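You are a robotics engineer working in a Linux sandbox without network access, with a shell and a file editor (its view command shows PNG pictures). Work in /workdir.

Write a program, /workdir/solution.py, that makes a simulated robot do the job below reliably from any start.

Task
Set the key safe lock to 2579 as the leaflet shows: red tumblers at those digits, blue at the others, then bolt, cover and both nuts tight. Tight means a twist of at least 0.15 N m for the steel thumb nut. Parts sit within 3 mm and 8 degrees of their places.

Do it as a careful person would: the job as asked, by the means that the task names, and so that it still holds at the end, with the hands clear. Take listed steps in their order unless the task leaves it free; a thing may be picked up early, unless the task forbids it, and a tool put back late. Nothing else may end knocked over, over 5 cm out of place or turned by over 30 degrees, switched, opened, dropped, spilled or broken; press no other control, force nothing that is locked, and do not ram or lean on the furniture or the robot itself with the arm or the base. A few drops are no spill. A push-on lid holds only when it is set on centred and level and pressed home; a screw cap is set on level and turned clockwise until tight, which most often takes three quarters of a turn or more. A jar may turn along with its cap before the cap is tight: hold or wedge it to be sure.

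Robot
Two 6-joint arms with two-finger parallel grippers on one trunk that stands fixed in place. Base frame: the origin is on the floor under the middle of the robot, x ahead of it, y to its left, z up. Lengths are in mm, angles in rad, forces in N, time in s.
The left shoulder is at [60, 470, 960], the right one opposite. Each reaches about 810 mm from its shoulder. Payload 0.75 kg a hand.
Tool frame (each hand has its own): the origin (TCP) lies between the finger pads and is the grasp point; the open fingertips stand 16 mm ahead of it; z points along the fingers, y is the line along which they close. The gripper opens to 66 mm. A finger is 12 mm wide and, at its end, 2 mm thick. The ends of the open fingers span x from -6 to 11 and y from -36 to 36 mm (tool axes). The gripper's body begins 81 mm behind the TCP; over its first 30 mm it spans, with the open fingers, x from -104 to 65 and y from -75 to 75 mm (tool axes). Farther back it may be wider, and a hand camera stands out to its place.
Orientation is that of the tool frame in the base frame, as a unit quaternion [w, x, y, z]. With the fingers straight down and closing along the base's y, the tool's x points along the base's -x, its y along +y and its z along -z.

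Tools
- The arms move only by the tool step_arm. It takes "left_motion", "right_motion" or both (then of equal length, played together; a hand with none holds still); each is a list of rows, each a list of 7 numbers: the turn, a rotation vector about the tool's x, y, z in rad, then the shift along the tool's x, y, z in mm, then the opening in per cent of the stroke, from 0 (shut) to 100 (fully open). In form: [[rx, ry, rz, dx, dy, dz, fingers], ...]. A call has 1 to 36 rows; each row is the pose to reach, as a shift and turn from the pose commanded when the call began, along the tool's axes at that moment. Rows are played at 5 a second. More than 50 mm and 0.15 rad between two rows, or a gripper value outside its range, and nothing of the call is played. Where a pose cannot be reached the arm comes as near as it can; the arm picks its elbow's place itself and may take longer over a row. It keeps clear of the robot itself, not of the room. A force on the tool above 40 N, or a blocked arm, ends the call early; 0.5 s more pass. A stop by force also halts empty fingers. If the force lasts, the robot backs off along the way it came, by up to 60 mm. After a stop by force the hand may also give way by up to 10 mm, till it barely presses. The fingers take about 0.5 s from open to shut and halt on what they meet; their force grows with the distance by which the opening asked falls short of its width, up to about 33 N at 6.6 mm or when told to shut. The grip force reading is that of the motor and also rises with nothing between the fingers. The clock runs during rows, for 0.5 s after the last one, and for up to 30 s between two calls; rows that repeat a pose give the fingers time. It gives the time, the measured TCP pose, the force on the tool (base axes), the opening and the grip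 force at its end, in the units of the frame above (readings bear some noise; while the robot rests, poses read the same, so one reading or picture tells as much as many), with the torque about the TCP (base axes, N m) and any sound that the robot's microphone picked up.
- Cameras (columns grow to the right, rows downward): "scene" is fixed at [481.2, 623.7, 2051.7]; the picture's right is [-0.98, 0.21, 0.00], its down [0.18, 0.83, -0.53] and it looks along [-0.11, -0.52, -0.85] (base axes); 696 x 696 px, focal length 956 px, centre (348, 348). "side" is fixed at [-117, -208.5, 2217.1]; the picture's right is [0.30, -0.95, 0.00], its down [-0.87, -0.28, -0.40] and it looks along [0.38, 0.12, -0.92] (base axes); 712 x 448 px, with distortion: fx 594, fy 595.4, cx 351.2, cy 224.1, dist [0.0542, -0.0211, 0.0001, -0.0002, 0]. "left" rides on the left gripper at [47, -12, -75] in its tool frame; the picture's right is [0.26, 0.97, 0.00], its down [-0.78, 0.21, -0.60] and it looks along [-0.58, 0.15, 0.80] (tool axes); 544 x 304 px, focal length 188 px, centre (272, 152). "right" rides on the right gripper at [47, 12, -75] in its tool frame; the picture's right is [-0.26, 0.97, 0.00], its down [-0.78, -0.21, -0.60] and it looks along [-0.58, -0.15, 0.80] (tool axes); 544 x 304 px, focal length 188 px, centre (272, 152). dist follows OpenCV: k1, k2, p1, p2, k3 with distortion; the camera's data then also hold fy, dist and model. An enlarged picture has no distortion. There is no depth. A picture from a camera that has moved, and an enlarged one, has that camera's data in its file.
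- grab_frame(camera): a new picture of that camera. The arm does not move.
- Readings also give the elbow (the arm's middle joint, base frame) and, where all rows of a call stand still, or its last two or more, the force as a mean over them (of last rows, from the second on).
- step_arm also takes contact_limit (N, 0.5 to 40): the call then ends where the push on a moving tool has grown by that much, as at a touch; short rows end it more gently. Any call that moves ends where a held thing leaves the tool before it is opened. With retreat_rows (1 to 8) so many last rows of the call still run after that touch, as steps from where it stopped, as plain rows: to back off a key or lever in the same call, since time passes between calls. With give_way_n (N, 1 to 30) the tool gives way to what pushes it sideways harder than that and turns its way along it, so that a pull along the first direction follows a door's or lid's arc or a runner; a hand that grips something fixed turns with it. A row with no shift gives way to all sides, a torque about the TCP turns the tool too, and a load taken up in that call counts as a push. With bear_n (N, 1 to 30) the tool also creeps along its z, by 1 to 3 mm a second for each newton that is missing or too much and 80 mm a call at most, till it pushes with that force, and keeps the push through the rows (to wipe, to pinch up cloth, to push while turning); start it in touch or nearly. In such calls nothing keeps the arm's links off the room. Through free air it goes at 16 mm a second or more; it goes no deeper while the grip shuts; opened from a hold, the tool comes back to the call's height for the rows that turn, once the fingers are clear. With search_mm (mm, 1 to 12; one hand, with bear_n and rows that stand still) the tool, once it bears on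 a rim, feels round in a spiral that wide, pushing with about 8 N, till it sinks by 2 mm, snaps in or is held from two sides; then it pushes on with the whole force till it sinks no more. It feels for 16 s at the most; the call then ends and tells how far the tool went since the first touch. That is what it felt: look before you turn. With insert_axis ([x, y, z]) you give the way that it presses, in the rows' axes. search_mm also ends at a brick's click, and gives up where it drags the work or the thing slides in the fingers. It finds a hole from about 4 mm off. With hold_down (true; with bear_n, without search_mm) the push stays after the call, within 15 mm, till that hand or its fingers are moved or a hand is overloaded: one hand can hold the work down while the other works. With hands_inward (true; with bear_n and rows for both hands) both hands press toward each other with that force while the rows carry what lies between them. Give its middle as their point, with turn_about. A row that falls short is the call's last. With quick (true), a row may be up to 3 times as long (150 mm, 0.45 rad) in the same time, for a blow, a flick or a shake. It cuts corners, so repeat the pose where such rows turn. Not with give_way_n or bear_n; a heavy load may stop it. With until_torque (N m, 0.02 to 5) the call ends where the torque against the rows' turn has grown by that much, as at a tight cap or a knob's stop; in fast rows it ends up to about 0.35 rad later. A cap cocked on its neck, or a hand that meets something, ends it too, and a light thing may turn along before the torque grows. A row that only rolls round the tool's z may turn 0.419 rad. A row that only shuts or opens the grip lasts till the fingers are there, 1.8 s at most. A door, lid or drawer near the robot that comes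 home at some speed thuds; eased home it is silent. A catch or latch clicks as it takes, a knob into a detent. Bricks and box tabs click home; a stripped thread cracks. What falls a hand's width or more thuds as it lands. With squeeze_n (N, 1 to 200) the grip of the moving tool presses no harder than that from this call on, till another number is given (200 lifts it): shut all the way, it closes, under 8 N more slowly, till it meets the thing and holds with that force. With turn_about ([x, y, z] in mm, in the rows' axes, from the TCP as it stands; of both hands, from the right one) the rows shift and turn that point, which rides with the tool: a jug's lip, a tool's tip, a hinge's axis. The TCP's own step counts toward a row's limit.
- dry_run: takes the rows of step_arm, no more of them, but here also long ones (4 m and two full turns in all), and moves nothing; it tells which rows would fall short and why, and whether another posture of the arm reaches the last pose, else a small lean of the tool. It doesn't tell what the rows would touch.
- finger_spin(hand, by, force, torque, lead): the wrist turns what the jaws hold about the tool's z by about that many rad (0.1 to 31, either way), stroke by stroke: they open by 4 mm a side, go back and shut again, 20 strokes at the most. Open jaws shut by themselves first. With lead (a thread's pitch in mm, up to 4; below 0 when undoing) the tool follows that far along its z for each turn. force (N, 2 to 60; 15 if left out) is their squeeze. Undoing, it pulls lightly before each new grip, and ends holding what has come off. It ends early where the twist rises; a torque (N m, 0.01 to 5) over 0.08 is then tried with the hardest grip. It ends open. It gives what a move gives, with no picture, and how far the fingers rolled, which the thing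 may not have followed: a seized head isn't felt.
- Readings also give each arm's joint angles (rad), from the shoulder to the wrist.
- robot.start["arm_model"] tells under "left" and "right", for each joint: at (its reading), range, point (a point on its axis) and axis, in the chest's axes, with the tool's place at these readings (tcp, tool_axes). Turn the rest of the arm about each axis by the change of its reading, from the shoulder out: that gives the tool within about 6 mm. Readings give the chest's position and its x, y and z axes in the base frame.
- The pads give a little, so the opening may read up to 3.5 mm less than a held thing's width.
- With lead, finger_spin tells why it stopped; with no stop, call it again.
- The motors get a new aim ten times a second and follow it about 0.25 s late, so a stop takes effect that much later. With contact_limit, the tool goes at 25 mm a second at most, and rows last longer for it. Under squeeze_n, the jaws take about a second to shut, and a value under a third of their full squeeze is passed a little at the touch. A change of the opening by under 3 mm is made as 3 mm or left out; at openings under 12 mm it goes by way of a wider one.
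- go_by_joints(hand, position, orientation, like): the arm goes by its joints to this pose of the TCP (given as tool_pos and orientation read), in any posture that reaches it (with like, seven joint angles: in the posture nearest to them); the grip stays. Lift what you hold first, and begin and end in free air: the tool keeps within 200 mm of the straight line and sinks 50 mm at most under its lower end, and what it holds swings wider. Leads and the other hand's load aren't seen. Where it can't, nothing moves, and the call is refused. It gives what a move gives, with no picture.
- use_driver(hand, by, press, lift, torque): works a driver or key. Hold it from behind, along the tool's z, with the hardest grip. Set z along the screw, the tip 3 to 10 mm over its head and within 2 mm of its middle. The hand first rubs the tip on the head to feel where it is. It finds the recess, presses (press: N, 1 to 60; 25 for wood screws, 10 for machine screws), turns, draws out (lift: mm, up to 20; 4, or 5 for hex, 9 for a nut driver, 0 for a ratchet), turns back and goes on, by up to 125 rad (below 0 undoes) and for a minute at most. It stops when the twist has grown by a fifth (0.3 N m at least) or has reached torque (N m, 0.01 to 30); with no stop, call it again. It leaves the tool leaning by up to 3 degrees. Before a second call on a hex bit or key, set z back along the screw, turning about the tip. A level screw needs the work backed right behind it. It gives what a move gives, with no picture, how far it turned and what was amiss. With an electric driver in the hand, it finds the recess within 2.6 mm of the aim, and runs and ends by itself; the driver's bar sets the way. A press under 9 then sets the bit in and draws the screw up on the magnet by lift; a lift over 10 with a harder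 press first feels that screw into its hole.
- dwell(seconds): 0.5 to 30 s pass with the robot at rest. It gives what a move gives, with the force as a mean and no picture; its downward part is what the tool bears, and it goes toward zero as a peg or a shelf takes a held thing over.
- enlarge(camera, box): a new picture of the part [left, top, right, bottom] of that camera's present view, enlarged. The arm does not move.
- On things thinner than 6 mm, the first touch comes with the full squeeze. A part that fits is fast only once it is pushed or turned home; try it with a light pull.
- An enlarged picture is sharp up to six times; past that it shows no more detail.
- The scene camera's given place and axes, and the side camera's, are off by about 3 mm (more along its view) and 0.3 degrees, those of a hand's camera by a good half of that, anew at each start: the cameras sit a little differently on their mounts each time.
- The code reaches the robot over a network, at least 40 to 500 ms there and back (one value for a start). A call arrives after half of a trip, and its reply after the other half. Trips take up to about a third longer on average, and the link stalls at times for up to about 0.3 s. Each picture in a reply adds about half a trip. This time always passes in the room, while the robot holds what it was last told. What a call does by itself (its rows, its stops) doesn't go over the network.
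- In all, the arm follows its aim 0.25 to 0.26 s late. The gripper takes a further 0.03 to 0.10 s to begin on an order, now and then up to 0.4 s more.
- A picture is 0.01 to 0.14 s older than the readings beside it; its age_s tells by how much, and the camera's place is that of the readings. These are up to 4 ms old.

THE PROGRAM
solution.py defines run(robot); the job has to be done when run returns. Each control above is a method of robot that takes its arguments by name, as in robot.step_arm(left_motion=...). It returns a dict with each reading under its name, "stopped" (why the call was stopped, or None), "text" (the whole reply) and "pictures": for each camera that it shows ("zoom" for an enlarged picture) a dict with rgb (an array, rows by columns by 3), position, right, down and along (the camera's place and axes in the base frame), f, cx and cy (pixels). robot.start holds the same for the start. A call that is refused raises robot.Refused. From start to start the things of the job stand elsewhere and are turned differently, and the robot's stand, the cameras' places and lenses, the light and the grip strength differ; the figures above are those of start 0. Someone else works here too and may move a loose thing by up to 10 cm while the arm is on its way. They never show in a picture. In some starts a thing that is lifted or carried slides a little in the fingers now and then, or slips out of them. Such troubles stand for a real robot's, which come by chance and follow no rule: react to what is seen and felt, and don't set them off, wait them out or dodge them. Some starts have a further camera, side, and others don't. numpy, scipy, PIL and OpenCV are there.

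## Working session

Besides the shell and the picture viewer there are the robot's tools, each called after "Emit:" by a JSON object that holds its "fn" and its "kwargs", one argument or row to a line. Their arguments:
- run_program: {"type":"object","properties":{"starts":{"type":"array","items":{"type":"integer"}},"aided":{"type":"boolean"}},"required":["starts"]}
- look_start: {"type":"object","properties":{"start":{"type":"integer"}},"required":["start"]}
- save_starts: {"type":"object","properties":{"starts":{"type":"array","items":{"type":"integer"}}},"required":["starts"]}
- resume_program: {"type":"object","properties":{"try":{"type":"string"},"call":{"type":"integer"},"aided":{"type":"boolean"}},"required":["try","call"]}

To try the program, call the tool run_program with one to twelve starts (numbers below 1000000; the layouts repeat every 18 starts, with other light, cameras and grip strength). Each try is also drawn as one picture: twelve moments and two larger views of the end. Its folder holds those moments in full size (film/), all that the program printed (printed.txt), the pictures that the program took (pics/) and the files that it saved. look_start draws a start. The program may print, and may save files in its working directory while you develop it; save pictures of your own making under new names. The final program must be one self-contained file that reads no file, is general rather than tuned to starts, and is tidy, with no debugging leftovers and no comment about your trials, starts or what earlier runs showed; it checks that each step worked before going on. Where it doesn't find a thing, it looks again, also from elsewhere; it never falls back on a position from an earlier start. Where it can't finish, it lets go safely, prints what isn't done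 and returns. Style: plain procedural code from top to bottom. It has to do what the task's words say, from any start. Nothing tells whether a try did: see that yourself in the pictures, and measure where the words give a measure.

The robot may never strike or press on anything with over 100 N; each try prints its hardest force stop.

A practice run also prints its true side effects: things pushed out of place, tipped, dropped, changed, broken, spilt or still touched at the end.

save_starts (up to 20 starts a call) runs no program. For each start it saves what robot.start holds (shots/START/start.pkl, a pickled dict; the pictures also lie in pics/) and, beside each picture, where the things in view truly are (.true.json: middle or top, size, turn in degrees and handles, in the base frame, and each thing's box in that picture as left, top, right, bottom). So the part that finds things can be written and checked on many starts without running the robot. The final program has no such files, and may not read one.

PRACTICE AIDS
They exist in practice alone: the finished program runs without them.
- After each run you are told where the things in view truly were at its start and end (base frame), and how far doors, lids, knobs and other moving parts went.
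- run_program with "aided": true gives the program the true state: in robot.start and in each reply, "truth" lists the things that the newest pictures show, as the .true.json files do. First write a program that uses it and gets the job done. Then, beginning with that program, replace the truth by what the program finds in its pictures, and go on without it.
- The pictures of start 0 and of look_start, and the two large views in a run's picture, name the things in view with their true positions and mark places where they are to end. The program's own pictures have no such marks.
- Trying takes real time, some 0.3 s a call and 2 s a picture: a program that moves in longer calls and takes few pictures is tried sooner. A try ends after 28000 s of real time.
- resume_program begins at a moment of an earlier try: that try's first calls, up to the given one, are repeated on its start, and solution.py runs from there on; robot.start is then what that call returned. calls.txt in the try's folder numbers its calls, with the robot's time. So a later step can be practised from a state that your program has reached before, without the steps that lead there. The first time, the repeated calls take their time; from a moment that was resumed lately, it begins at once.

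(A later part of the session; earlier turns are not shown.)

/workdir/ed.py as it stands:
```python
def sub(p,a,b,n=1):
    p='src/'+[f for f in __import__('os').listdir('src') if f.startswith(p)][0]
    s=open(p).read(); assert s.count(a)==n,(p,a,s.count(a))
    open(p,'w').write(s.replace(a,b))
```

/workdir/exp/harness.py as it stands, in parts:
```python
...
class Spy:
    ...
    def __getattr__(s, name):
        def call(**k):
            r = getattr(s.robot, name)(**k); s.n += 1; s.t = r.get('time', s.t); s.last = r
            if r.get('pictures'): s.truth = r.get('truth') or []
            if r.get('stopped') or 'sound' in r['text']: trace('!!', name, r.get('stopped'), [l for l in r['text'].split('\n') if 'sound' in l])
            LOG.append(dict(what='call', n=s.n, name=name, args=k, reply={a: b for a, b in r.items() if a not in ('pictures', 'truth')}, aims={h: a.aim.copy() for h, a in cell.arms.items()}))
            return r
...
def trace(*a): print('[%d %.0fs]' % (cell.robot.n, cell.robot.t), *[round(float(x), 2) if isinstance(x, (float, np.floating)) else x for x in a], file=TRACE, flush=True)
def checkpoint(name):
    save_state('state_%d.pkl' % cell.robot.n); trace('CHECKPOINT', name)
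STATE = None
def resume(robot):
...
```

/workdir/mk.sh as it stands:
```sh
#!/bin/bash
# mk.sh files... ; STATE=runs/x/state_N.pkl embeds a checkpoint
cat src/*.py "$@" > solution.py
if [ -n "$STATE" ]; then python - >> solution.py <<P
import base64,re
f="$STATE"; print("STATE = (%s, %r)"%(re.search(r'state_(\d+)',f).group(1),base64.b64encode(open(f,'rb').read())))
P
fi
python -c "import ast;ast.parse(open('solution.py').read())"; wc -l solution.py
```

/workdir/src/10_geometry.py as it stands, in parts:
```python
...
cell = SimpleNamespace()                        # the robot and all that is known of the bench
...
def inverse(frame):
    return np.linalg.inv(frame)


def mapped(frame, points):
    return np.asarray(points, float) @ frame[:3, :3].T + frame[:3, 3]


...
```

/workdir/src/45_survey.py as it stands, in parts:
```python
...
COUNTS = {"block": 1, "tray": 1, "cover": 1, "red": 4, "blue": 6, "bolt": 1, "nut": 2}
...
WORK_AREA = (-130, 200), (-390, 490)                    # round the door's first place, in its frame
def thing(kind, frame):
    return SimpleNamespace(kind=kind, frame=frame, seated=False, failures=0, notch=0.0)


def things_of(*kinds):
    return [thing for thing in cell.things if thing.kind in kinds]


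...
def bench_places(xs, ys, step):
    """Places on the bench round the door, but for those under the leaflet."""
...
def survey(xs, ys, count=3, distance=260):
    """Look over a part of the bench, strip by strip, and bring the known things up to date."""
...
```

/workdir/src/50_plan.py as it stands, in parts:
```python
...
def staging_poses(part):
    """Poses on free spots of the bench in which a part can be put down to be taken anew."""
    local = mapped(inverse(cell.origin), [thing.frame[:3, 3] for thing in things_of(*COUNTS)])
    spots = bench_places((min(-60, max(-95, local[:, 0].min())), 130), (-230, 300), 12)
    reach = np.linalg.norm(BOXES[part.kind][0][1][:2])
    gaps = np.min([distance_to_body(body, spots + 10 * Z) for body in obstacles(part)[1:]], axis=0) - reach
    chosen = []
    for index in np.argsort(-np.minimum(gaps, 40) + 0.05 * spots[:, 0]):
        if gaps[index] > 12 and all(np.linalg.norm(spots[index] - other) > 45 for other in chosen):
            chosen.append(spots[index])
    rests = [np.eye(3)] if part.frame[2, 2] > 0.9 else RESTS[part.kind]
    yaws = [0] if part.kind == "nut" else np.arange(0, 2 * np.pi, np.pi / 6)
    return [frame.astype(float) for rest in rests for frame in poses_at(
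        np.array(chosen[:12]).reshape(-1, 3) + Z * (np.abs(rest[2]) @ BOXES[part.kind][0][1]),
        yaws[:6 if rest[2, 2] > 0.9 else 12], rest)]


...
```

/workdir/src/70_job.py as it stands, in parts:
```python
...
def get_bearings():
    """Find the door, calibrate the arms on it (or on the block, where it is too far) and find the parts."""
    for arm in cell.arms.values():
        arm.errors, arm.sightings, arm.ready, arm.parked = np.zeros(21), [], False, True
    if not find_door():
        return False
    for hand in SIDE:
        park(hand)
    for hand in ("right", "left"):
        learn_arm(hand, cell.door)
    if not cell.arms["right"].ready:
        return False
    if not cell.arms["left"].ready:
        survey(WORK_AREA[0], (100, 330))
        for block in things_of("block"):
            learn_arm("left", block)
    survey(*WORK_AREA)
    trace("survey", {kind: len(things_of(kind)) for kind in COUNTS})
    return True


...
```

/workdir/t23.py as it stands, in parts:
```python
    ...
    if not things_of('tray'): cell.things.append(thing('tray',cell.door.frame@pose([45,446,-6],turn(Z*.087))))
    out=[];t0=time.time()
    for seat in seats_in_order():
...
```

```bash
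cd /workdir && python - <<'E'
from ed import sub
sub('50','np.argsort(-np.minimum(gaps, 40) + 0.05 * spots[:, 0])','np.argsort(-np.minimum(gaps, 32) + 0.08 * spots[:, 0])')
sub('50','np.array(chosen[:12])','np.array(chosen[:30 if part.kind == "nut" else 12])')
E
(python t23.py 4 5 13 8 > /tmp/a.txt & python t23.py 6 10 12 17 15 > /tmp/b.txt; wait; cat /tmp/a.txt /tmp/b.txt); ./mk.sh exp/harness.py
```

```text
4 63s 2:L12/20>20 5:L8/0>0(-94,34)R12/0>0 7:L12/10>10 9:L28/0>0(-94,142L)!10R8/38>52(-94,-98)!7R8/0>0 1:R12/25>25 3:R12/10>10 4:L8/0>0(-92,34)R12/5>5 6:L8/10>10 8:L12/20>20 0:L8/5>5(-92,10)R12/0>0 bol:R30/0>0 cov:R14/5>5 nut:R22/0>0(-60,-122)!11L22/40>40(60,130)!9L22/5>5 nut:R22/0>0
5 22s 2:L12/20>20 5:L12/35>35!8 7:L12/10>10 9:L12/20>20 1:L8/20>20(-95,-26)!12R12/40>40!10 3:L12/25>25 4:L12/30>30 6:L8/5>5 8:L12/20>20 0:L12/25>25 bol:R30/5>5 cov:R14/30>30!9 nut:R22/0>0(-60,-122)!10L22/30>30(84,286)!8L22/5>5 nut:R22/10>10
13 23s 2:R8/10>10 5:L8/20>20(-95,46)R12/0>0 7:L12/5>5(-95,94)R12/5>5 9:L12/5>5(-95,94)R12/0>0 1:R12/30>30 3:L12/25>25(-95,82)R12/10>10 4:R12/15>15 6:L12/5>5(-95,94)R12/10>10 8:L8/10>10(-95,70)R12/0>0 0:L12/10>10(-95,70)R12/0>0 bol:R30/0>0 cov:R14/5>5 nut:R22/15>15!12 nut:R22/0>0
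8 29s 2:L12/0>0 5:L12/15>15 7:L12/0>0 9:L8/45>45(-94,-110)!8R12/0>0 1:L12/0>0 3:L12/5>5 4:L12/10>10 6:L12/0>0 8:L12/0>0 0:L12/5>5 bol:R30/0>0 cov:R14/10>10 nut:R22/0>0(-93,-14)L22/0>0 nut:R22/0>0
6 95s 2:R8/0>0 5:R12/15>15 7:R8/15>15 9:L12/0>0(-95,142)R8/0>0 1:R12/0>0 3:R12/5>5 4:L8/0>0(-95,178)R12/0>0 6:L8/5>5(-95,142)R12/5>5 8:L12/0>0(-95,142)R12/0>0 0:L28/23>23(-84,106L)!13L8/45>45(-84,58)!7R12/0>0 bol:R30/0>0 cov:R14/0>0 nut:R22/0>0 nut:R22/0>0
10 30s 2:R12/0>0 5:R12/0>0 7:R8/0>0 9:L12/30>30(-22,142)R8/0>0 1:R12/5>5 3:R12/0>0 4:R12/5>5 6:L8/5>5(-86,226)R12/5>5 8:L12/0>0(-86,226)R12/0>0 0:R12/30>60(-86,46)!8R12/0>0 bol:R30/0>0 cov:R14/0>0 nut:R22/0>0 nut:R22/0>0
12 49s 2:R12/0>0 5:R12/5>5 7:L8/0>0(-95,202)R8/0>0 9:L8/5>5(-95,202)R8/0>0 1:R12/0>0 3:R12/0>0 4:R12/5>5 6:R12/15>15 8:L12/10>10(-60,118)R12/0>0 0:L12/0>0(72,262L)!11L12/30>60(-60,118)!8R12/0>0 bol:R30/0>0 cov:R14/0>0 nut:R22/0>0 nut:R22/0>0
17 15s 2:L12/20>20(-95,142)R8/5>5 5:R12/10>10 7:L12/5>5(-95,154)R8/5>5 9:L8/10>10(-95,154)R8/5>5 1:R12/5>5 3:L12/15>15(-59,118)R12/0>0 4:L8/5>5(-95,166)R12/5>5 6:R12/15>15 8:L8/25>25(-95,106)R12/0>0 0:L12/10>10(-95,118)R12/0>0 bol:R30/0>0 cov:R14/0>0 nut:R22/5>5 nut:R22/0>0
15 14s 2:R12/0>0 5:R12/0>0 7:R8/0>0 9:L8/25>25(-40,226)R8/0>0 1:R12/10>10 3:R12/0>0 4:R12/0>0 6:R12/0>0 8:L8/25>25(-75,226)R12/0>0 0:L8/5>5(-75,286)R12/0>0 bol:R30/0>0 cov:R14/0>0 nut:R22/0>0 nut:R22/0>0
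1713 solution.py
```

```bash
cd /workdir && python - <<'E'
from ed import sub
sub('50','''    local = mapped(inverse(cell.origin), [thing.frame[:3, 3] for thing in things_of(*COUNTS)])
    spots = bench_places((min(-60, max(-95, local[:, 0].min())), 130), (-230, 300), 12)
''','''    spots = bench_places((cell.front, 130), (-230, 300), 12)
''')
sub('70','''    survey(*WORK_AREA)
''','''    survey(*WORK_AREA)
    cell.front = np.clip(min(mapped(inverse(cell.origin), found.frame[:3, 3])[0] for found in cell.things), -95, -60)
''')
s=open('t23.py').read()
s=s.replace("    out=[];t0","    cell.front = np.clip(min(mapped(inverse(cell.origin), found.frame[:3, 3])[0] for found in cell.things), -95, -60)\n    out=[];t0")
open('t23.py','w').write(s)
E
(python t23.py 4 > /tmp/a.txt & python t23.py 5 13 8 > /tmp/b.txt; wait; cat /tmp/a.txt /tmp/b.txt); ./mk.sh exp/harness.py
```

```text
4 63s 2:L12/20>20 5:L8/0>0(-94,34)R12/0>0 7:L12/10>10 9:L28/0>0(-94,142L)!10R8/38>52(-94,-98)!7R8/0>0 1:R12/25>25 3:R12/10>10 4:L8/0>0(-94,46)R12/5>5 6:L8/10>10 8:L12/20>20 0:L8/5>5(-94,58)R12/0>0 bol:R30/0>0 cov:R14/5>5 nut:R22/5>5(-94,82)L22/5>5 nut:R22/0>0
5 30s 2:L12/20>20 5:L12/35>35!8 7:L12/10>10 9:L12/20>20 1:L8/20>20(-95,-26)!12R12/40>40!10 3:L12/25>25 4:L12/30>30 6:L8/5>5 8:L12/20>20 0:L12/25>25 bol:R30/5>5 cov:R14/30>30!9 nut:R22/5>5(-95,10)L22/5>5 nut:R22/10>10
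13 22s 2:R8/10>10 5:L8/20>20(-95,46)R12/0>0 7:L12/5>5(-95,94)R12/5>5 9:L12/5>5(-95,94)R12/0>0 1:R12/30>30 3:L12/25>25(-95,82)R12/10>10 4:R12/15>15 6:L12/5>5(-95,94)R12/10>10 8:L8/10>10(-95,70)R12/0>0 0:L12/10>10(-95,70)R12/0>0 bol:R30/0>0 cov:R14/5>5 nut:R22/15>15!12 nut:R22/0>0
8 32s 2:L12/0>0 5:L12/15>15 7:L12/0>0 9:L8/45>45(-94,-110)!8R12/0>0 1:L12/0>0 3:L12/5>5 4:L12/10>10 6:L12/0>0 8:L12/0>0 0:L12/5>5 bol:R30/0>0 cov:R14/10>10 nut:R22/0>0(-94,10)L22/0>0 nut:R22/0>0
1713 solution.py
```

```bash
cd /workdir && python - <<'E'
s=open('exp/harness.py').read()
s=s.replace("            r = getattr(s.robot, name)(**k)","            if s.t > 3600: raise RuntimeError('practice time cap')\n            r = getattr(s.robot, name)(**k)")
s=s.replace("trace('CHECKPOINT', name)","trace('CHECKPOINT', name)\n    if max(seat.tries for seat in cell.seats) > 6: raise RuntimeError('practice tries cap')")
open('exp/harness.py','w').write(s)
E
./mk.sh exp/harness.py
```

```text
1715 solution.py
```

Emit:
{"fn": "run_program", "kwargs": {
  "starts": [29,31,28,40,33,41,24,30],
  "aided": true
}}

```text
start 29: the program ran to its end; ended at 1457 s after 875 calls; force stops 0; side effects: none; picture: runs/020_start29/film.png
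truly, at the start (base frame, mm): blue tumbler middle [358.0, -75.0, 919.0], turned -107.0 degrees; red tumbler middle [387.0, 98.0, 925.0], turned -90.0 degrees; blue tumbler middle [292.0, -251.0, 919.0], turned 118.0 degrees; blue tumbler middle [286.0, 63.0, 919.0], turned -154.0 degrees; red tumbler middle [285.0, -32.0, 919.0], turned 84.0 degrees; blue tumbler middle [387.0, 64.0, 925.0], turned -90.0 degrees; red tumbler middle [297.0, -57.0, 919.0], turned -91.0 degrees; blue tumbler middle [295.0, -163.0, 919.0], turned -155.0 degrees; red tumbler middle [287.0, 14.0, 919.0], turned -151.0 degrees; blue tumbler middle [387.0, 30.0, 925.0], turned -90.0 degrees; brass latch bolt middle [350.0, -364.0, 919.0], turned -80.0 degrees; black lock cover middle [407.0, -450.0, 920.0], turned 177.0 degrees; steel thumb nut middle [279.0, -325.0, 912.0], turned -145.0 degrees; steel thumb nut middle [285.0, -378.0, 912.0], turned -126.0 degrees; key safe door middle [373.0, -196.0, 934.0], turned -90.0 degrees; tumbler block middle [363.0, 30.0, 912.0], turned -90.0 degrees
truly, at the end (base frame, mm): blue tumbler middle [391.0, -140.0, 933.0], turned 90.0 degrees; red tumbler middle [356.0, -206.0, 933.0], turned 90.0 degrees; blue tumbler middle [357.0, -183.0, 933.0], turned 90.0 degrees; red tumbler middle [390.0, -228.0, 933.0], turned 90.0 degrees; blue tumbler middle [356.0, -228.0, 933.0], turned 90.0 degrees; red tumbler middle [391.0, -162.0, 933.0], turned -90.0 degrees; blue tumbler middle [391.0, -184.0, 933.0], turned -90.0 degrees; red tumbler middle [357.0, -162.0, 933.0], turned -90.0 degrees; blue tumbler middle [357.0, -140.0, 933.0], turned -90.0 degrees; brass latch bolt middle [374.0, -273.0, 933.0], turned -91.0 degrees; black lock cover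 middle [374.0, -183.0, 948.0], turned -90.0 degrees; steel thumb nut middle [374.0, -119.0, 959.0], turned 84.0 degrees; steel thumb nut middle [374.0, -247.0, 959.0], turned 120.0 degrees; rubber grommet middle [300.0, -583.0, 910.0], turned -90.0 degrees; red push cap middle [353.0, -583.0, 911.0], turned -90.0 degrees; rubber grommet middle [300.0, -628.0, 910.0], turned -90.0 degrees
truly, parts that move: guide book drawer slides from 0 (shut) to 275 (open) mm: 0 at the start, 0 to 0 on the way, 0 at the end
The lock is set to 2579 and both nuts are tight.
calls 875 time 1457.2

start 31: the program ran to its end; ended at 3141 s after 1705 calls; force stops 0; side effects: none; picture: runs/020_start31/film.png
truly, at the start (base frame, mm): blue tumbler middle [487.0, 96.0, 925.0], turned -90.0 degrees; red tumbler middle [487.0, 198.0, 925.0], turned -90.0 degrees; blue tumbler middle [381.0, 62.0, 919.0], turned -132.0 degrees; blue tumbler middle [364.0, 219.0, 919.0], turned -150.0 degrees; red tumbler middle [388.0, 24.0, 919.0], turned 175.0 degrees; blue tumbler middle [516.0, 24.0, 919.0], turned -80.0 degrees; red tumbler middle [546.0, 83.0, 919.0], turned 39.0 degrees; blue tumbler middle [467.0, 24.0, 919.0], turned -82.0 degrees; red tumbler middle [389.0, 112.0, 919.0], turned 180.0 degrees; blue tumbler middle [518.0, 165.0, 919.0], turned -93.0 degrees; brass latch bolt middle [397.0, -442.0, 919.0], turned 2.0 degrees; black lock cover middle [478.0, -301.0, 920.0], turned 82.0 degrees; steel thumb nut middle [386.0, -193.0, 912.0], turned -8.0 degrees; steel thumb nut middle [401.0, -364.0, 912.0], turned -43.0 degrees; key safe door middle [473.0, -96.0, 934.0], turned -90.0 degrees; tumbler block middle [463.0, 130.0, 912.0], turned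 -90.0 degrees
truly, at the end (base frame, mm): blue tumbler middle [491.0, -83.0, 933.0], turned -90.0 degrees; red tumbler middle [457.0, -105.0, 933.0], turned -90.0 degrees; blue tumbler middle [490.0, -105.0, 933.0], turned -90.0 degrees; blue tumbler middle [457.0, -83.0, 933.0], turned 90.0 degrees; red tumbler middle [491.0, -61.0, 933.0], turned 90.0 degrees; blue tumbler middle [491.0, -39.0, 933.0], turned -90.0 degrees; red tumbler middle [491.0, -127.0, 933.0], turned 90.0 degrees; blue tumbler middle [457.0, -127.0, 933.0], turned -90.0 degrees; red tumbler middle [457.0, -61.0, 933.0], turned 90.0 degrees; blue tumbler middle [457.0, -39.0, 933.0], turned -91.0 degrees; brass latch bolt middle [474.0, -173.0, 933.0], turned 90.0 degrees; black lock cover middle [474.0, -83.0, 948.0], turned 90.0 degrees; steel thumb nut middle [474.0, -19.0, 963.0], turned -143.0 degrees; steel thumb nut middle [382.0, -209.0, 912.0], turned 136.0 degrees; key safe door middle [474.0, -94.0, 934.0], turned -90.0 degrees; key safe leaflet middle [670.0, 40.0, 1038.0], turned -90.0 degrees
truly, parts that move: guide book drawer slides from 0 (shut) to 275 (open) mm: 0 at the start, 0 to 0 on the way, 0 at the end
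Traceback (most recent call last):
  File "solution.py", line 1707, in run
    try: _run(Spy(robot))
         ~~~~^^^^^^^^^^^^
  File "solution.py", line 1653, in run
    checkpoint(seat.name)
    ~~~~~~~~~~^^^^^^^^^^^
  File "solution.py", line 1697, in checkpoint
    if max(seat.tries for seat in cell.seats) > 6: raise RuntimeError('practice tries cap')
                                                   ^^^^^^^^^^^^^^^^^^^^^^^^^^^^^^^^^^^^^^^^
RuntimeError: practice tries cap

calls 1705 time 3141.2

start 28: the program ran to its end; ended at 1854 s after 1020 calls; force stops 0; side effects: none; picture: runs/020_start28/film.png
truly, at the start (base frame, mm): blue tumbler middle [387.0, -4.0, 925.0], turned -90.0 degrees; red tumbler middle [493.0, 58.0, 919.0], turned 155.0 degrees; blue tumbler middle [279.0, -60.0, 919.0], turned 109.0 degrees; blue tumbler middle [316.0, 143.0, 919.0], turned 155.0 degrees; red tumbler middle [277.0, -15.0, 919.0], turned -5.0 degrees; blue tumbler middle [442.0, 72.0, 919.0], turned -96.0 degrees; red tumbler middle [387.0, -71.0, 919.0], turned 127.0 degrees; blue tumbler middle [298.0, -32.0, 909.0], turned 20.0 degrees; red tumbler middle [276.0, 49.0, 919.0], turned 180.0 degrees; blue tumbler middle [420.0, -50.0, 919.0], turned -147.0 degrees; brass latch bolt middle [309.0, -491.0, 919.0], turned 53.0 degrees; black lock cover middle [403.0, -410.0, 920.0], turned -90.0 degrees; steel thumb nut middle [287.0, -359.0, 912.0], turned -73.0 degrees; steel thumb nut middle [324.0, -448.0, 912.0], turned 91.0 degrees; tumbler block middle [363.0, 30.0, 912.0], turned -90.0 degrees; key safe door middle [373.0, -196.0, 934.0], turned -90.0 degrees
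truly, at the end (base frame, mm): blue tumbler middle [392.0, -205.0, 933.0], turned 90.0 degrees; red tumbler middle [357.0, -205.0, 933.0], turned 90.0 degrees; blue tumbler middle [391.0, -184.0, 933.0], turned 90.0 degrees; blue tumbler middle [357.0, -183.0, 933.0], turned 90.0 degrees; red tumbler middle [391.0, -228.0, 933.0], turned -90.0 degrees; blue tumbler middle [358.0, -139.0, 933.0], turned 90.0 degrees; red tumbler middle [392.0, -161.0, 933.0], turned -90.0 degrees; blue tumbler middle [357.0, -227.0, 933.0], turned -90.0 degrees; red tumbler middle [358.0, -162.0, 933.0], turned 90.0 degrees; blue tumbler middle [392.0, -140.0, 933.0], turned -90.0 degrees; brass latch bolt middle [374.0, -273.0, 933.0], turned 90.0 degrees; black lock cover middle [375.0, -183.0, 948.0], turned -90.0 degrees; steel thumb nut middle [375.0, -119.0, 959.0], turned 67.0 degrees; steel thumb nut middle [374.0, -247.0, 959.0], turned 96.0 degrees; rubber grommet middle [300.0, -583.0, 910.0], turned -90.0 degrees; red push cap middle [353.0, -583.0, 911.0], turned -90.0 degrees
truly, parts that move: guide book drawer slides from 0 (shut) to 275 (open) mm: 0 at the start, 0 to 0 on the way, 0 at the end
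The lock is set to 2579 and both nuts are tight.
calls 1020 time 1853.5

start 40: the program ran to its end; ended at 2344 s after 1064 calls; force stops 0; side effects: none; picture: runs/020_start40/film.png
truly, at the start (base frame, mm): blue tumbler middle [486.0, 122.0, 919.0], turned -111.0 degrees; red tumbler middle [467.0, 254.0, 911.0], turned 24.0 degrees; blue tumbler middle [329.0, 39.0, 919.0], turned 3.0 degrees; blue tumbler middle [336.0, 237.0, 919.0], turned -57.0 degrees; red tumbler middle [485.0, 74.0, 919.0], turned 12.0 degrees; blue tumbler middle [544.0, 275.0, 919.0], turned -38.0 degrees; red tumbler middle [344.0, 135.0, 919.0], turned -90.0 degrees; blue tumbler middle [381.0, 90.0, 919.0], turned 85.0 degrees; red tumbler middle [365.0, 243.0, 919.0], turned -4.0 degrees; blue tumbler middle [472.0, 151.0, 919.0], turned 141.0 degrees; brass latch bolt middle [331.0, -203.0, 919.0], turned -25.0 degrees; black lock cover middle [459.0, -289.0, 920.0], turned -91.0 degrees; steel thumb nut middle [395.0, -178.0, 912.0], turned 19.0 degrees; steel thumb nut middle [366.0, -306.0, 912.0], turned 118.0 degrees; tumbler block middle [413.0, 180.0, 912.0], turned -90.0 degrees; key safe door middle [423.0, -46.0, 934.0], turned -90.0 degrees
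truly, at the end (base frame, mm): blue tumbler middle [439.0, -57.0, 933.0], turned 90.0 degrees; red tumbler middle [405.0, -13.0, 933.0], turned -90.0 degrees; blue tumbler middle [439.0, -35.0, 933.0], turned 90.0 degrees; blue tumbler middle [405.0, -34.0, 933.0], turned -90.0 degrees; red tumbler middle [439.0, -13.0, 933.0], turned -90.0 degrees; blue tumbler middle [405.0, -79.0, 933.0], turned -90.0 degrees; red tumbler middle [440.0, -79.0, 933.0], turned 91.0 degrees; blue tumbler middle [439.0, 9.0, 933.0], turned 90.0 degrees; red tumbler middle [405.0, -57.0, 933.0], turned 90.0 degrees; blue tumbler middle [405.0, 9.0, 933.0], turned -89.0 degrees; brass latch bolt middle [423.0, -125.0, 933.0], turned 90.0 degrees; black lock cover middle [422.0, -34.0, 948.0], turned 90.0 degrees; steel thumb nut middle [409.0, -168.0, 916.0], turned -56.0 degrees; steel thumb nut middle [422.0, 29.0, 963.0], turned -140.0 degrees; key tray middle [468.0, 400.0, 927.0], turned -85.0 degrees; door key middle [468.0, 399.0, 912.0], turned -70.0 degrees
truly, parts that move: guide book drawer slides from 0 (shut) to 275 (open) mm: 0 at the start, 0 to 0 on the way, 0 at the end
Traceback (most recent call last):
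  File "solution.py", line 1707, in run
    try: _run(Spy(robot))
         ~~~~^^^^^^^^^^^^
  File "solution.py", line 1653, in run
    checkpoint(seat.name)
    ~~~~~~~~~~^^^^^^^^^^^
  File "solution.py", line 1697, in checkpoint
    if max(seat.tries for seat in cell.seats) > 6: raise RuntimeError('practice tries cap')
                                                   ^^^^^^^^^^^^^^^^^^^^^^^^^^^^^^^^^^^^^^^^
RuntimeError: practice tries cap

calls 1064 time 2343.2

start 33: the program ran to its end; ended at 2050 s after 1043 calls; force stops 0; side effects: none; picture: runs/020_start33/film.png
truly, at the start (base frame, mm): blue tumbler middle [491.0, -154.0, 919.0], turned 56.0 degrees; red tumbler middle [557.0, 47.0, 919.0], turned 38.0 degrees; blue tumbler middle [336.0, -88.0, 919.0], turned -61.0 degrees; blue tumbler middle [372.0, 83.0, 919.0], turned 105.0 degrees; red tumbler middle [345.0, -20.0, 919.0], turned 28.0 degrees; blue tumbler middle [523.0, 4.0, 919.0], turned 35.0 degrees; red tumbler middle [338.0, -136.0, 919.0], turned -84.0 degrees; blue tumbler middle [335.0, -49.0, 919.0], turned -148.0 degrees; red tumbler middle [338.0, 19.0, 919.0], turned 79.0 degrees; blue tumbler middle [437.0, -70.0, 925.0], turned -90.0 degrees; brass latch bolt middle [348.0, -561.0, 919.0], turned 21.0 degrees; black lock cover middle [473.0, -545.0, 920.0], turned -85.0 degrees; steel thumb nut middle [348.0, -375.0, 912.0], turned 131.0 degrees; steel thumb nut middle [351.0, -446.0, 912.0], turned -47.0 degrees; key safe door middle [423.0, -296.0, 934.0], turned -90.0 degrees; key safe leaflet middle [623.0, -275.0, 1038.0], turned -90.0 degrees
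truly, at the end (base frame, mm): blue tumbler middle [439.0, -241.0, 933.0], turned 90.0 degrees; red tumbler middle [405.0, -307.0, 933.0], turned 90.0 degrees; blue tumbler middle [439.0, -306.0, 933.0], turned 90.0 degrees; blue tumbler middle [405.0, -329.0, 933.0], turned -90.0 degrees; red tumbler middle [439.0, -329.0, 933.0], turned 90.0 degrees; blue tumbler middle [405.0, -285.0, 933.0], turned -90.0 degrees; red tumbler middle [439.0, -263.0, 933.0], turned -90.0 degrees; blue tumbler middle [406.0, -241.0, 933.0], turned 90.0 degrees; red tumbler middle [405.0, -262.0, 933.0], turned -90.0 degrees; blue tumbler middle [439.0, -285.0, 933.0], turned 90.0 degrees; brass latch bolt middle [422.0, -375.0, 933.0], turned 90.0 degrees; black lock cover middle [422.0, -285.0, 948.0], turned -90.0 degrees; steel thumb nut middle [423.0, -221.0, 959.0], turned 91.0 degrees; steel thumb nut middle [422.0, -349.0, 959.0], turned -24.0 degrees; rubber grommet middle [350.0, -683.0, 910.0], turned -90.0 degrees; key safe door middle [423.0, -296.0, 934.0], turned -90.0 degrees
truly, parts that move: guide book drawer slides from 0 (shut) to 275 (open) mm: 0 at the start, 0 to 0 on the way, 0 at the end
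The lock is set to 2579 and both nuts are tight.
calls 1043 time 2049.8

start 41: the program ran to its end; ended at 2896 s after 1578 calls; force stops 1, the hardest at 40 N; side effects: none; picture: runs/020_start41/film.png
truly, at the start (base frame, mm): blue tumbler middle [533.0, 124.0, 919.0], turned 53.0 degrees; red tumbler middle [535.0, 279.0, 919.0], turned 75.0 degrees; blue tumbler middle [374.0, 90.0, 919.0], turned -25.0 degrees; blue tumbler middle [380.0, 316.0, 919.0], turned -94.0 degrees; red tumbler middle [378.0, 280.0, 919.0], turned -89.0 degrees; blue tumbler middle [539.0, 200.0, 919.0], turned 154.0 degrees; red tumbler middle [487.0, 162.0, 925.0], turned -90.0 degrees; blue tumbler middle [377.0, 127.0, 919.0], turned 166.0 degrees; red tumbler middle [385.0, 188.0, 919.0], turned 7.0 degrees; blue tumbler middle [533.0, 170.0, 919.0], turned 135.0 degrees; brass latch bolt middle [437.0, -304.0, 919.0], turned 38.0 degrees; black lock cover middle [513.0, -252.0, 920.0], turned 99.0 degrees; steel thumb nut middle [436.0, -249.0, 912.0], turned 146.0 degrees; steel thumb nut middle [448.0, -142.0, 912.0], turned 80.0 degrees; rubber grommet middle [400.0, -473.0, 910.0], turned -90.0 degrees; rubber grommet middle [400.0, -428.0, 910.0], turned -90.0 degrees
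truly, at the end (base frame, mm): blue tumbler middle [489.0, 8.0, 933.0], turned -90.0 degrees; red tumbler middle [455.0, -14.0, 933.0], turned 90.0 degrees; blue tumbler middle [489.0, 52.0, 933.0], turned 90.0 degrees; blue tumbler middle [455.0, 52.0, 933.0], turned 90.0 degrees; red tumbler middle [455.0, 30.0, 933.0], turned -90.0 degrees; blue tumbler middle [455.0, -36.0, 933.0], turned -90.0 degrees; red tumbler middle [488.0, 30.0, 933.0], turned -90.0 degrees; blue tumbler middle [455.0, 8.0, 933.0], turned 90.0 degrees; red tumbler middle [489.0, -35.0, 933.0], turned -90.0 degrees; blue tumbler middle [489.0, -14.0, 933.0], turned 90.0 degrees; brass latch bolt middle [472.0, -82.0, 933.0], turned -90.0 degrees; black lock cover middle [472.0, 8.0, 948.0], turned -90.0 degrees; steel thumb nut middle [380.0, 15.0, 912.0], turned 162.0 degrees; steel thumb nut middle [472.0, 72.0, 963.0], turned -14.0 degrees; tumbler block middle [463.0, 230.0, 912.0], turned -90.0 degrees; key safe door middle [472.0, -3.0, 934.0], turned -90.0 degrees
truly, parts that move: guide book drawer slides from 0 (shut) to 275 (open) mm: 0 at the start, 0 to 0 on the way, 0 at the end
Traceback (most recent call last):
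  File "solution.py", line 1707, in run
    try: _run(Spy(robot))
         ~~~~^^^^^^^^^^^^
  File "solution.py", line 1653, in run
    checkpoint(seat.name)
    ~~~~~~~~~~^^^^^^^^^^^
  File "solution.py", line 1697, in checkpoint
    if max(seat.tries for seat in cell.seats) > 6: raise RuntimeError('practice tries cap')
                                                   ^^^^^^^^^^^^^^^^^^^^^^^^^^^^^^^^^^^^^^^^
RuntimeError: practice tries cap

calls 1578 time 2896.1

start 24: the program ran to its end; ended at 2091 s after 1050 calls; force stops 0; side effects: none; picture: runs/020_start24/film.png
truly, at the start (base frame, mm): blue tumbler middle [291.0, 55.0, 919.0], turned 88.0 degrees; red tumbler middle [449.0, 174.0, 919.0], turned -124.0 degrees; blue tumbler middle [314.0, -22.0, 919.0], turned -24.0 degrees; blue tumbler middle [278.0, 146.0, 919.0], turned -83.0 degrees; red tumbler middle [284.0, 104.0, 919.0], turned 4.0 degrees; blue tumbler middle [438.0, 122.0, 919.0], turned 140.0 degrees; red tumbler middle [365.0, -11.0, 919.0], turned 98.0 degrees; blue tumbler middle [314.0, 20.0, 911.0], turned -1.0 degrees; red tumbler middle [312.0, 100.0, 919.0], turned 75.0 degrees; blue tumbler middle [387.0, 80.0, 925.0], turned -90.0 degrees; brass latch bolt middle [314.0, -411.0, 919.0], turned 96.0 degrees; black lock cover middle [390.0, -404.0, 920.0], turned -95.0 degrees; steel thumb nut middle [341.0, -273.0, 912.0], turned -13.0 degrees; steel thumb nut middle [289.0, -348.0, 912.0], turned 173.0 degrees; tumbler block middle [363.0, 80.0, 912.0], turned -90.0 degrees; key safe door middle [373.0, -146.0, 934.0], turned -90.0 degrees
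truly, at the end (base frame, mm): blue tumbler middle [391.0, -135.0, 933.0], turned 90.0 degrees; red tumbler middle [357.0, -156.0, 933.0], turned 90.0 degrees; blue tumbler middle [391.0, -91.0, 933.0], turned -90.0 degrees; blue tumbler middle [357.0, -135.0, 933.0], turned 90.0 degrees; red tumbler middle [357.0, -113.0, 933.0], turned -90.0 degrees; blue tumbler middle [357.0, -91.0, 933.0], turned -90.0 degrees; blue tumbler middle [356.0, -178.0, 933.0], turned 90.0 degrees; red tumbler middle [390.0, -179.0, 933.0], turned -90.0 degrees; blue tumbler middle [390.0, -157.0, 933.0], turned -90.0 degrees; brass latch bolt middle [373.0, -224.0, 933.0], turned 90.0 degrees; black lock cover middle [374.0, -134.0, 948.0], turned -91.0 degrees; steel thumb nut middle [374.0, -70.0, 959.0], turned 56.0 degrees; steel thumb nut middle [374.0, -198.0, 959.0], turned 154.0 degrees; rubber grommet middle [300.0, -533.0, 910.0], turned -90.0 degrees; rubber grommet middle [300.0, -578.0, 910.0], turned -90.0 degrees; red push cap middle [353.0, -533.0, 911.0], turned -90.0 degrees
truly, parts that move: guide book drawer slides from 0 (shut) to 275 (open) mm: 0 at the start, 0 to 0 on the way, 0 at the end
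The lock is set to 2579 and both nuts are tight.
calls 1050 time 2090.8

start 30: the program ran to its end; ended at 1708 s after 980 calls; force stops 0; side effects: none; picture: runs/020_start30/film.png
truly, at the start (base frame, mm): blue tumbler middle [387.0, -4.0, 925.0], turned -90.0 degrees; red tumbler middle [456.0, 121.0, 919.0], turned -156.0 degrees; blue tumbler middle [323.0, -63.0, 919.0], turned -100.0 degrees; blue tumbler middle [294.0, 102.0, 919.0], turned -147.0 degrees; red tumbler middle [339.0, 30.0, 925.0], turned -90.0 degrees; blue tumbler middle [387.0, 135.0, 909.0], turned 10.0 degrees; red tumbler middle [387.0, -38.0, 925.0], turned -90.0 degrees; blue tumbler middle [257.0, -87.0, 919.0], turned 64.0 degrees; red tumbler middle [364.0, 141.0, 919.0], turned -169.0 degrees; blue tumbler middle [462.0, 88.0, 919.0], turned -107.0 degrees; brass latch bolt middle [372.0, -526.0, 919.0], turned -142.0 degrees; black lock cover middle [403.0, -410.0, 920.0], turned -90.0 degrees; steel thumb nut middle [330.0, -329.0, 912.0], turned -125.0 degrees; steel thumb nut middle [341.0, -412.0, 912.0], turned -38.0 degrees; key safe door middle [373.0, -196.0, 934.0], turned -90.0 degrees; tumbler block middle [363.0, 30.0, 912.0], turned -90.0 degrees
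truly, at the end (base frame, mm): blue tumbler middle [391.0, -207.0, 933.0], turned 90.0 degrees; red tumbler middle [357.0, -163.0, 933.0], turned -90.0 degrees; blue tumbler middle [391.0, -141.0, 933.0], turned 90.0 degrees; blue tumbler middle [357.0, -141.0, 933.0], turned -90.0 degrees; red tumbler middle [390.0, -229.0, 933.0], turned 91.0 degrees; blue tumbler middle [356.0, -229.0, 933.0], turned 90.0 degrees; red tumbler middle [391.0, -163.0, 933.0], turned 90.0 degrees; blue tumbler middle [391.0, -185.0, 933.0], turned 90.0 degrees; red tumbler middle [357.0, -207.0, 933.0], turned -90.0 degrees; blue tumbler middle [357.0, -185.0, 933.0], turned -90.0 degrees; brass latch bolt middle [374.0, -275.0, 933.0], turned -90.0 degrees; black lock cover middle [374.0, -184.0, 948.0], turned -90.0 degrees; steel thumb nut middle [374.0, -121.0, 959.0], turned 127.0 degrees; steel thumb nut middle [374.0, -249.0, 959.0], turned -34.0 degrees; rubber grommet middle [300.0, -583.0, 910.0], turned -90.0 degrees; red push cap middle [353.0, -583.0, 911.0], turned -90.0 degrees
truly, parts that move: guide book drawer slides from 0 (shut) to 275 (open) mm: 0 at the start, 0 to 0 on the way, 0 at the end
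The lock is set to 2579 and both nuts are tight.
calls 980 time 1708.4
```

```bash
cd /workdir; for s in 40 41; do echo == $s; sed -n '/CHECKPOINT left nut/,$p' runs/020_start$s/trace.txt | grep -v -E "settle|lower|\] door [01]" | cut -c1-190 | head -90; done
```

```text
== 40
[785 1632s] CHECKPOINT left nut
[785 1632s] plan nut right 22 6.38 False [ -28.4  -132.39  -21.41] [-95.34  21.46 -20.5 ]
[788 1644s] look nut 0.94 109.49 [0.91] [-0.18  0.75  0.66] [ 0. -0.  1.]
[798 1662s] shut [ 0.26  0.06  0.72 -5.93  1.1   3.2 ] 21.8
[799 1665s] !! step_arm stopped in row 8 (right hand): the held thing left the tool; the commanded pose is now the measured one []
[801 1669s] CHECKPOINT left nut
[801 1669s] plan nut right 22 6.31 False [ -26.81 -130.7   -19.76] [-95.48  69.46 -20.5 ]
[805 1683s] look nut 0.46 54.95 [0.63] [14.57  9.3  -0.64] [-0. -0.  1.]
[817 1717s] CHECKPOINT left nut
[817 1717s] plan nut right 22 6.47 False [ -57.57 -261.64  -22.37] [-95.34  21.46 -20.5 ]
[821 1732s] look nut 0.88 106.23 [0.91] [0.76 0.27 1.46] [0. 0. 1.]
[830 1749s] shut [-0.58 -0.26 -0.34 -5.15 -6.67 -2.11] 21.8
[833 1756s] hold 0.93 89.27 [ -0.29  -0.02   0.13  -0.4  -15.43   0.18] 21.8
[845 1773s] CHECKPOINT left nut
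[845 1773s] plan nut left 22 3.96 True [-93.83  22.07 -20.39] [-0.56 75.   25.5 ]
[851 1793s] look nut 0.84 95.26 [0.9] [ 1.06 -0.59  0.81] [-0.   -0.01  1.  ]
[858 1806s] shut [-0.1  -0.05  0.91 -2.4  -6.24 -2.64] 21.5
[863 1822s] hold 0.82 75.53 [ 0.15  0.07 -0.08 -0.81 -5.38 -0.24] 21.5
[864 1822s] error [ 0.91 -1.3   8.83 -0.4   0.16]
[868 1833s] hold 0.89 81.44 [ 0.15 -0.01 -0.18  1.1  -3.53  0.12] 21.5
[869 1833s] error [0.2  0.11 3.81 2.07 0.72]
[874 1841s] entered 4.91
[878 1854s] stroke 0.9 0.9 True 0.07 [ -2.15 -21.47  24.55   4.58 -11.9   -3.91] 961.41
[880 1854s]     truth [(' nut', 422.0, 29.0, 964.0, -177.0), ('door', 423.0, -46.0, 934.0, -90.0)]
[882 1862s] friction -0.02
[883 1862s] nut 0.93 106.53 [-0.45 -0.41  0.61] 965.66
[883 1862s] regrip [-0.04  0.78] 2.74 0.08
[886 1865s] nut 0.93 108.46 [ 0.26 -0.47  0.38] 966.03
[886 1865s] regrip [-0.17  1.14] -1.56 0.08
[890 1878s] stroke 0.88 1.78 True 0.03 [ -1.58 -20.34  30.8    3.37 -15.61  -3.64] 960.89
[892 1878s]     truth [(' nut', 422.0, 29.0, 963.0, -141.0), ('door', 423.0, -46.0, 934.0, -90.0)]
[894 1885s] friction 0.0
[895 1885s] nut 0.83 97.11 [ 0.31  0.01 -0.43] 964.72
[895 1885s] regrip [0.07 2.44] -3.67 0.07
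[899 1893s] nut 0.8 92.39 [-0.47  0.47  0.47] 965.19
[899 1893s] regrip [-0.21  0.44] 17.0 0.1
[900 1893s] nut 0.84 96.47 [ 0.03 -0.02  0.13] 965.32
[900 1893s] regrip [-0.24  0.46] 16.87 0.1
[901 1893s] nut 0.83 95.35 [ 0.04 -0.03  0.26] 965.58
[901 1893s] regrip [-0.28  0.5 ] 16.61 0.1
[915 1928s] CHECKPOINT left nut
[966 2068s] CHECKPOINT left nut
[1015 2206s] CHECKPOINT left nut
[1064 2343s] CHECKPOINT left nut
== 41
[922 1725s] CHECKPOINT left nut
[922 1725s] plan nut right 22 9.15 False [ -24.82 -137.81  -20.48] [-94.67  18.68 -20.5 ]
[926 1740s] look nut 0.86 98.65 [0.91] [-0.29  1.08  0.58] [-0. -0.  1.]
[937 1757s] shut [-0.13 -0.69  3.44 -0.25  0.89  0.97] 21.5
[942 1771s] hold 0.8 72.27 [-0.12  0.12  0.11  0.06 -0.7  -0.3 ] 21.5
[956 1794s] CHECKPOINT left nut
[956 1794s] plan nut left 22 6.68 True [-94.34  20.8  -20.45] [ 0.87 74.99 25.5 ]
[962 1814s] look nut 0.89 87.83 [0.91] [-0.62 -1.35  0.94] [-0. -0.  1.]
[971 1828s] shut [-0.24 -0.01  1.41 -0.95 -3.2   3.32] 21.2
[976 1842s] hold 0.88 76.24 [-0.03 -0.36 -0.01 -2.92 -6.59  0.34] 21.2
[977 1842s] error [-3.83  0.91 -0.37  9.   -2.94]
[981 1851s] hold 0.9 76.8 [-0.    0.01  0.06 -0.57 -1.6  -0.11] 21.2
[982 1851s] error [-0.05  0.66 -0.66 -2.75  1.41]
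[993 1866s] entered 3.57
[995 1868s] stroke 0.0 0.0 True -0.01 [ -2.48  24.94 -45.42   2.32  27.01   7.28] 964.35
[997 1868s]     truth [(' nut', 473.0, 72.0, 965.0, 83.0), (' nut', 473.0, 72.0, 965.0, 84.0), ('door', 472.0, -3.0, 934.0, -90.0)]
[1000 1871s] friction -0.02
[1001 1871s] nut 0.92 109.09 [-0.57  0.69 -0.54] 966.72
[1001 1871s] regrip [-0.76 -0.33] -0.83 0.17
[1003 1875s] stroke 0.18 0.18 True 0.1 [ -2.21   0.59 -31.18   0.58  17.08  -2.19] 963.68
[1005 1875s]     truth [(' nut', 473.0, 72.0, 965.0, 13.0), (' nut', 473.0, 72.0, 965.0, 14.0), ('door', 472.0, -3.0, 934.0, -90.0)]
[1007 1878s] friction -0.05
[1008 1878s] nut 0.94 111.4 [-0.57  0.02 -0.28] 966.26
[1008 1878s] regrip [-0.1  -0.67] -1.54 0.17
[1010 1882s] stroke 0.18 0.36 True 0.08 [ -2.1    5.5  -41.98   1.59  24.6   -2.92] 963.31
[1012 1882s]     truth [(' nut', 473.0, 72.0, 965.0, -58.0), ('door', 472.0, -3.0, 934.0, -90.0)]
[1014 1885s] friction -0.0
[1015 1885s] nut 0.95 112.52 [0.21 0.01 0.01] 966.09
[1015 1885s] regrip [-0.09 -0.38] -1.06 0.17
[1017 1889s] stroke 0.18 0.54 True 0.08 [ -1.95   2.02 -35.91   0.52  20.63  -0.06] 963.09
[1019 1889s]     truth [(' nut', 473.0, 72.0, 964.0, -130.0), ('door', 472.0, -3.0, 934.0, -90.0)]
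[1021 1892s] friction 0.0
[1022 1892s] nut 0.94 110.76 [-0.09 -0.17 -0.06] 965.84
[1022 1892s] regrip [-0.23 -0.1 ] -1.64 0.17
[1024 1896s] stroke 0.18 0.72 True 0.12 [ -1.57   2.37 -38.61   0.45  23.    -0.02] 962.49
[1026 1896s]     truth [(' nut', 473.0, 72.0, 964.0, 159.0), ('door', 472.0, -3.0, 934.0, -90.0)]
[1028 1899s] friction -0.02
[1029 1899s] nut 0.9 107.17 [-0.2   0.43 -0.2 ] 965.47
[1029 1899s] regrip [ 0.62 -0.18] -1.64 0.17
[1031 1903s] stroke 0.18 0.91 True 0.04 [ -0.93   1.44 -39.12  -1.05  25.13  -6.14] 961.82
[1033 1903s]     truth [(' nut', 473.0, 72.0, 964.0, 87.0), ('door', 472.0, -3.0, 934.0, -90.0)]
[1035 1906s] friction -0.0
[1036 1906s] nut 0.96 114.28 [ 0.06 -0.24 -0.05] 965.24
[1036 1906s] regrip [-0.09  0.15] -2.02 0.17
[1038 1910s] stroke 0.18 1.09 True 0.11 [ -0.58   0.22 -34.6   -2.39  20.71   0.9 ] 962.41
[1040 1910s]     truth [(' nut', 473.0, 72.0, 964.0, 15.0), ('door', 472.0, -3.0, 934.0, -90.0)]
[1042 1913s] friction -0.05
[1043 1913s] nut 0.94 110.76 [-0.22  0.51  0.19] 965.25
[1043 1913s] regrip [0.56 0.03] -2.6 0.17
[1049 1922s] nut 0.93 110.29 [ 0.08 -0.37  0.04] 965.29
[1049 1922s] regrip [-0.85  0.53] -0.92 0.17
[1051 1926s] stroke 0.18 1.27 True 0.1 [ -1.02   7.89 -33.92  -0.66  16.79  -6.14] 963.17
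[1053 1926s]     truth [(' nut', 472.0, 72.0, 964.0, -58.0), ('door', 472.0, -3.0, 934.0, -90.0)]
[1055 1928s] friction -0.01
[1056 1928s] nut 0.91 107.81 [-0.65  0.44 -0.02] 965.09
[1056 1928s] regrip [-0.22 -0.26] -1.37 0.17
[1058 1932s] stroke 0.21 1.47 True 0.12 [ -1.3    4.08 -29.02  -0.13  13.27  -1.67] 962.42
[1060 1932s]     truth [(' nut', 472.0, 72.0, 963.0, -131.0), ('door', 472.0, -2.0, 934.0, -90.0)]
[1062 1936s] friction -0.03
[1063 1936s] nut 0.9 107.81 [-0.03  0.16  0.04] 964.92
[1063 1936s] regrip [ 0.07 -0.22] -4.21 0.17
[1070 1945s] nut 0.93 110.2 [-0.26  0.18 -0.11] 964.81
[1070 1945s] regrip [-0.21 -0.03] 0.21 0.17
[1072 1949s] stroke 0.2 1.68 True 0.1 [ -1.73   3.73 -24.77   2.3   14.11  -5.51] 962.48
[1074 1949s]     truth [(' nut', 471.0, 73.0, 963.0, 156.0), (' nut', 471.0, 73.0, 963.0, 157.0), ('door', 472.0, -2.0, 934.0, -90.0)]
[1076 1952s] friction -0.01
[1077 1952s] nut 0.89 106.61 [-0.11 -0.23 -0.06] 964.55
[1077 1952s] regrip [ 0.33 -0.73] -2.57 0.16
[1083 1961s] nut 0.87 104.77 [-0.17  0.09  0.33] 964.88
[1083 1961s] regrip [-0.38  0.29] 0.57 0.16
[1085 1965s] stroke 0.25 1.92 True 0.12 [ -0.41   3.84 -27.22  -1.91  17.96   0.46] 964.08
[1087 1965s]     truth [(' nut', 471.0, 73.0, 963.0, 66.0), ('door', 471.0, -2.0, 934.0, -90.0)]
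[1089 1969s] friction -0.01
[1090 1969s] nut 0.91 109.57 [-0.8   0.45 -0.17] 964.46
[1090 1969s] regrip [-0.03 -0.22] -1.98 0.16
[1092 1973s] stroke 0.24 2.17 True 0.1 [ -0.54   5.67 -42.34  -1.    25.32  -3.39] 960.47
[1094 1973s]     truth [(' nut', 471.0, 73.0, 963.0, -22.0), ('door', 471.0, -2.0, 934.0, -90.0)]
[1096 1976s] friction -0.03
[1097 1976s] nut 0.93 111.89 [ 0.55 -0.21 -0.19] 964.03
[1097 1976s] regrip [0.31 0.35] -2.91 0.16
[1105 1990s] nut 0.9 107.73 [-0.48  0.56  0.35] 964.38
[1105 1990s] regrip [ 0.54 -0.44] 3.87 0.17
[1106 1990s] nut 0.89 107.17 [ 0.02 -0.02  0.07] 964.45
[1106 1990s] regrip [ 0.52 -0.41] 3.8 0.17
[1107 1990s] nut 0.9 108.37 [0.01 0.05 0.12] 964.57
[1107 1990s] regrip [ 0.52 -0.46] 3.69 0.17
[1122 2018s] CHECKPOINT left nut
[1122 2018s] plan nut right 22 9.18 False [ -39.13 -245.63  -20.79] [-95.83  18.06 -20.5 ]
[1128 2036s] look nut 0.96 107.24 [0.9] [0.04 0.41 0.49] [-0.  0.  1.]
[1138 2052s] shut [-0.85 -0.35 -0.23  5.28 -2.9   0.1 ] 21.8
```

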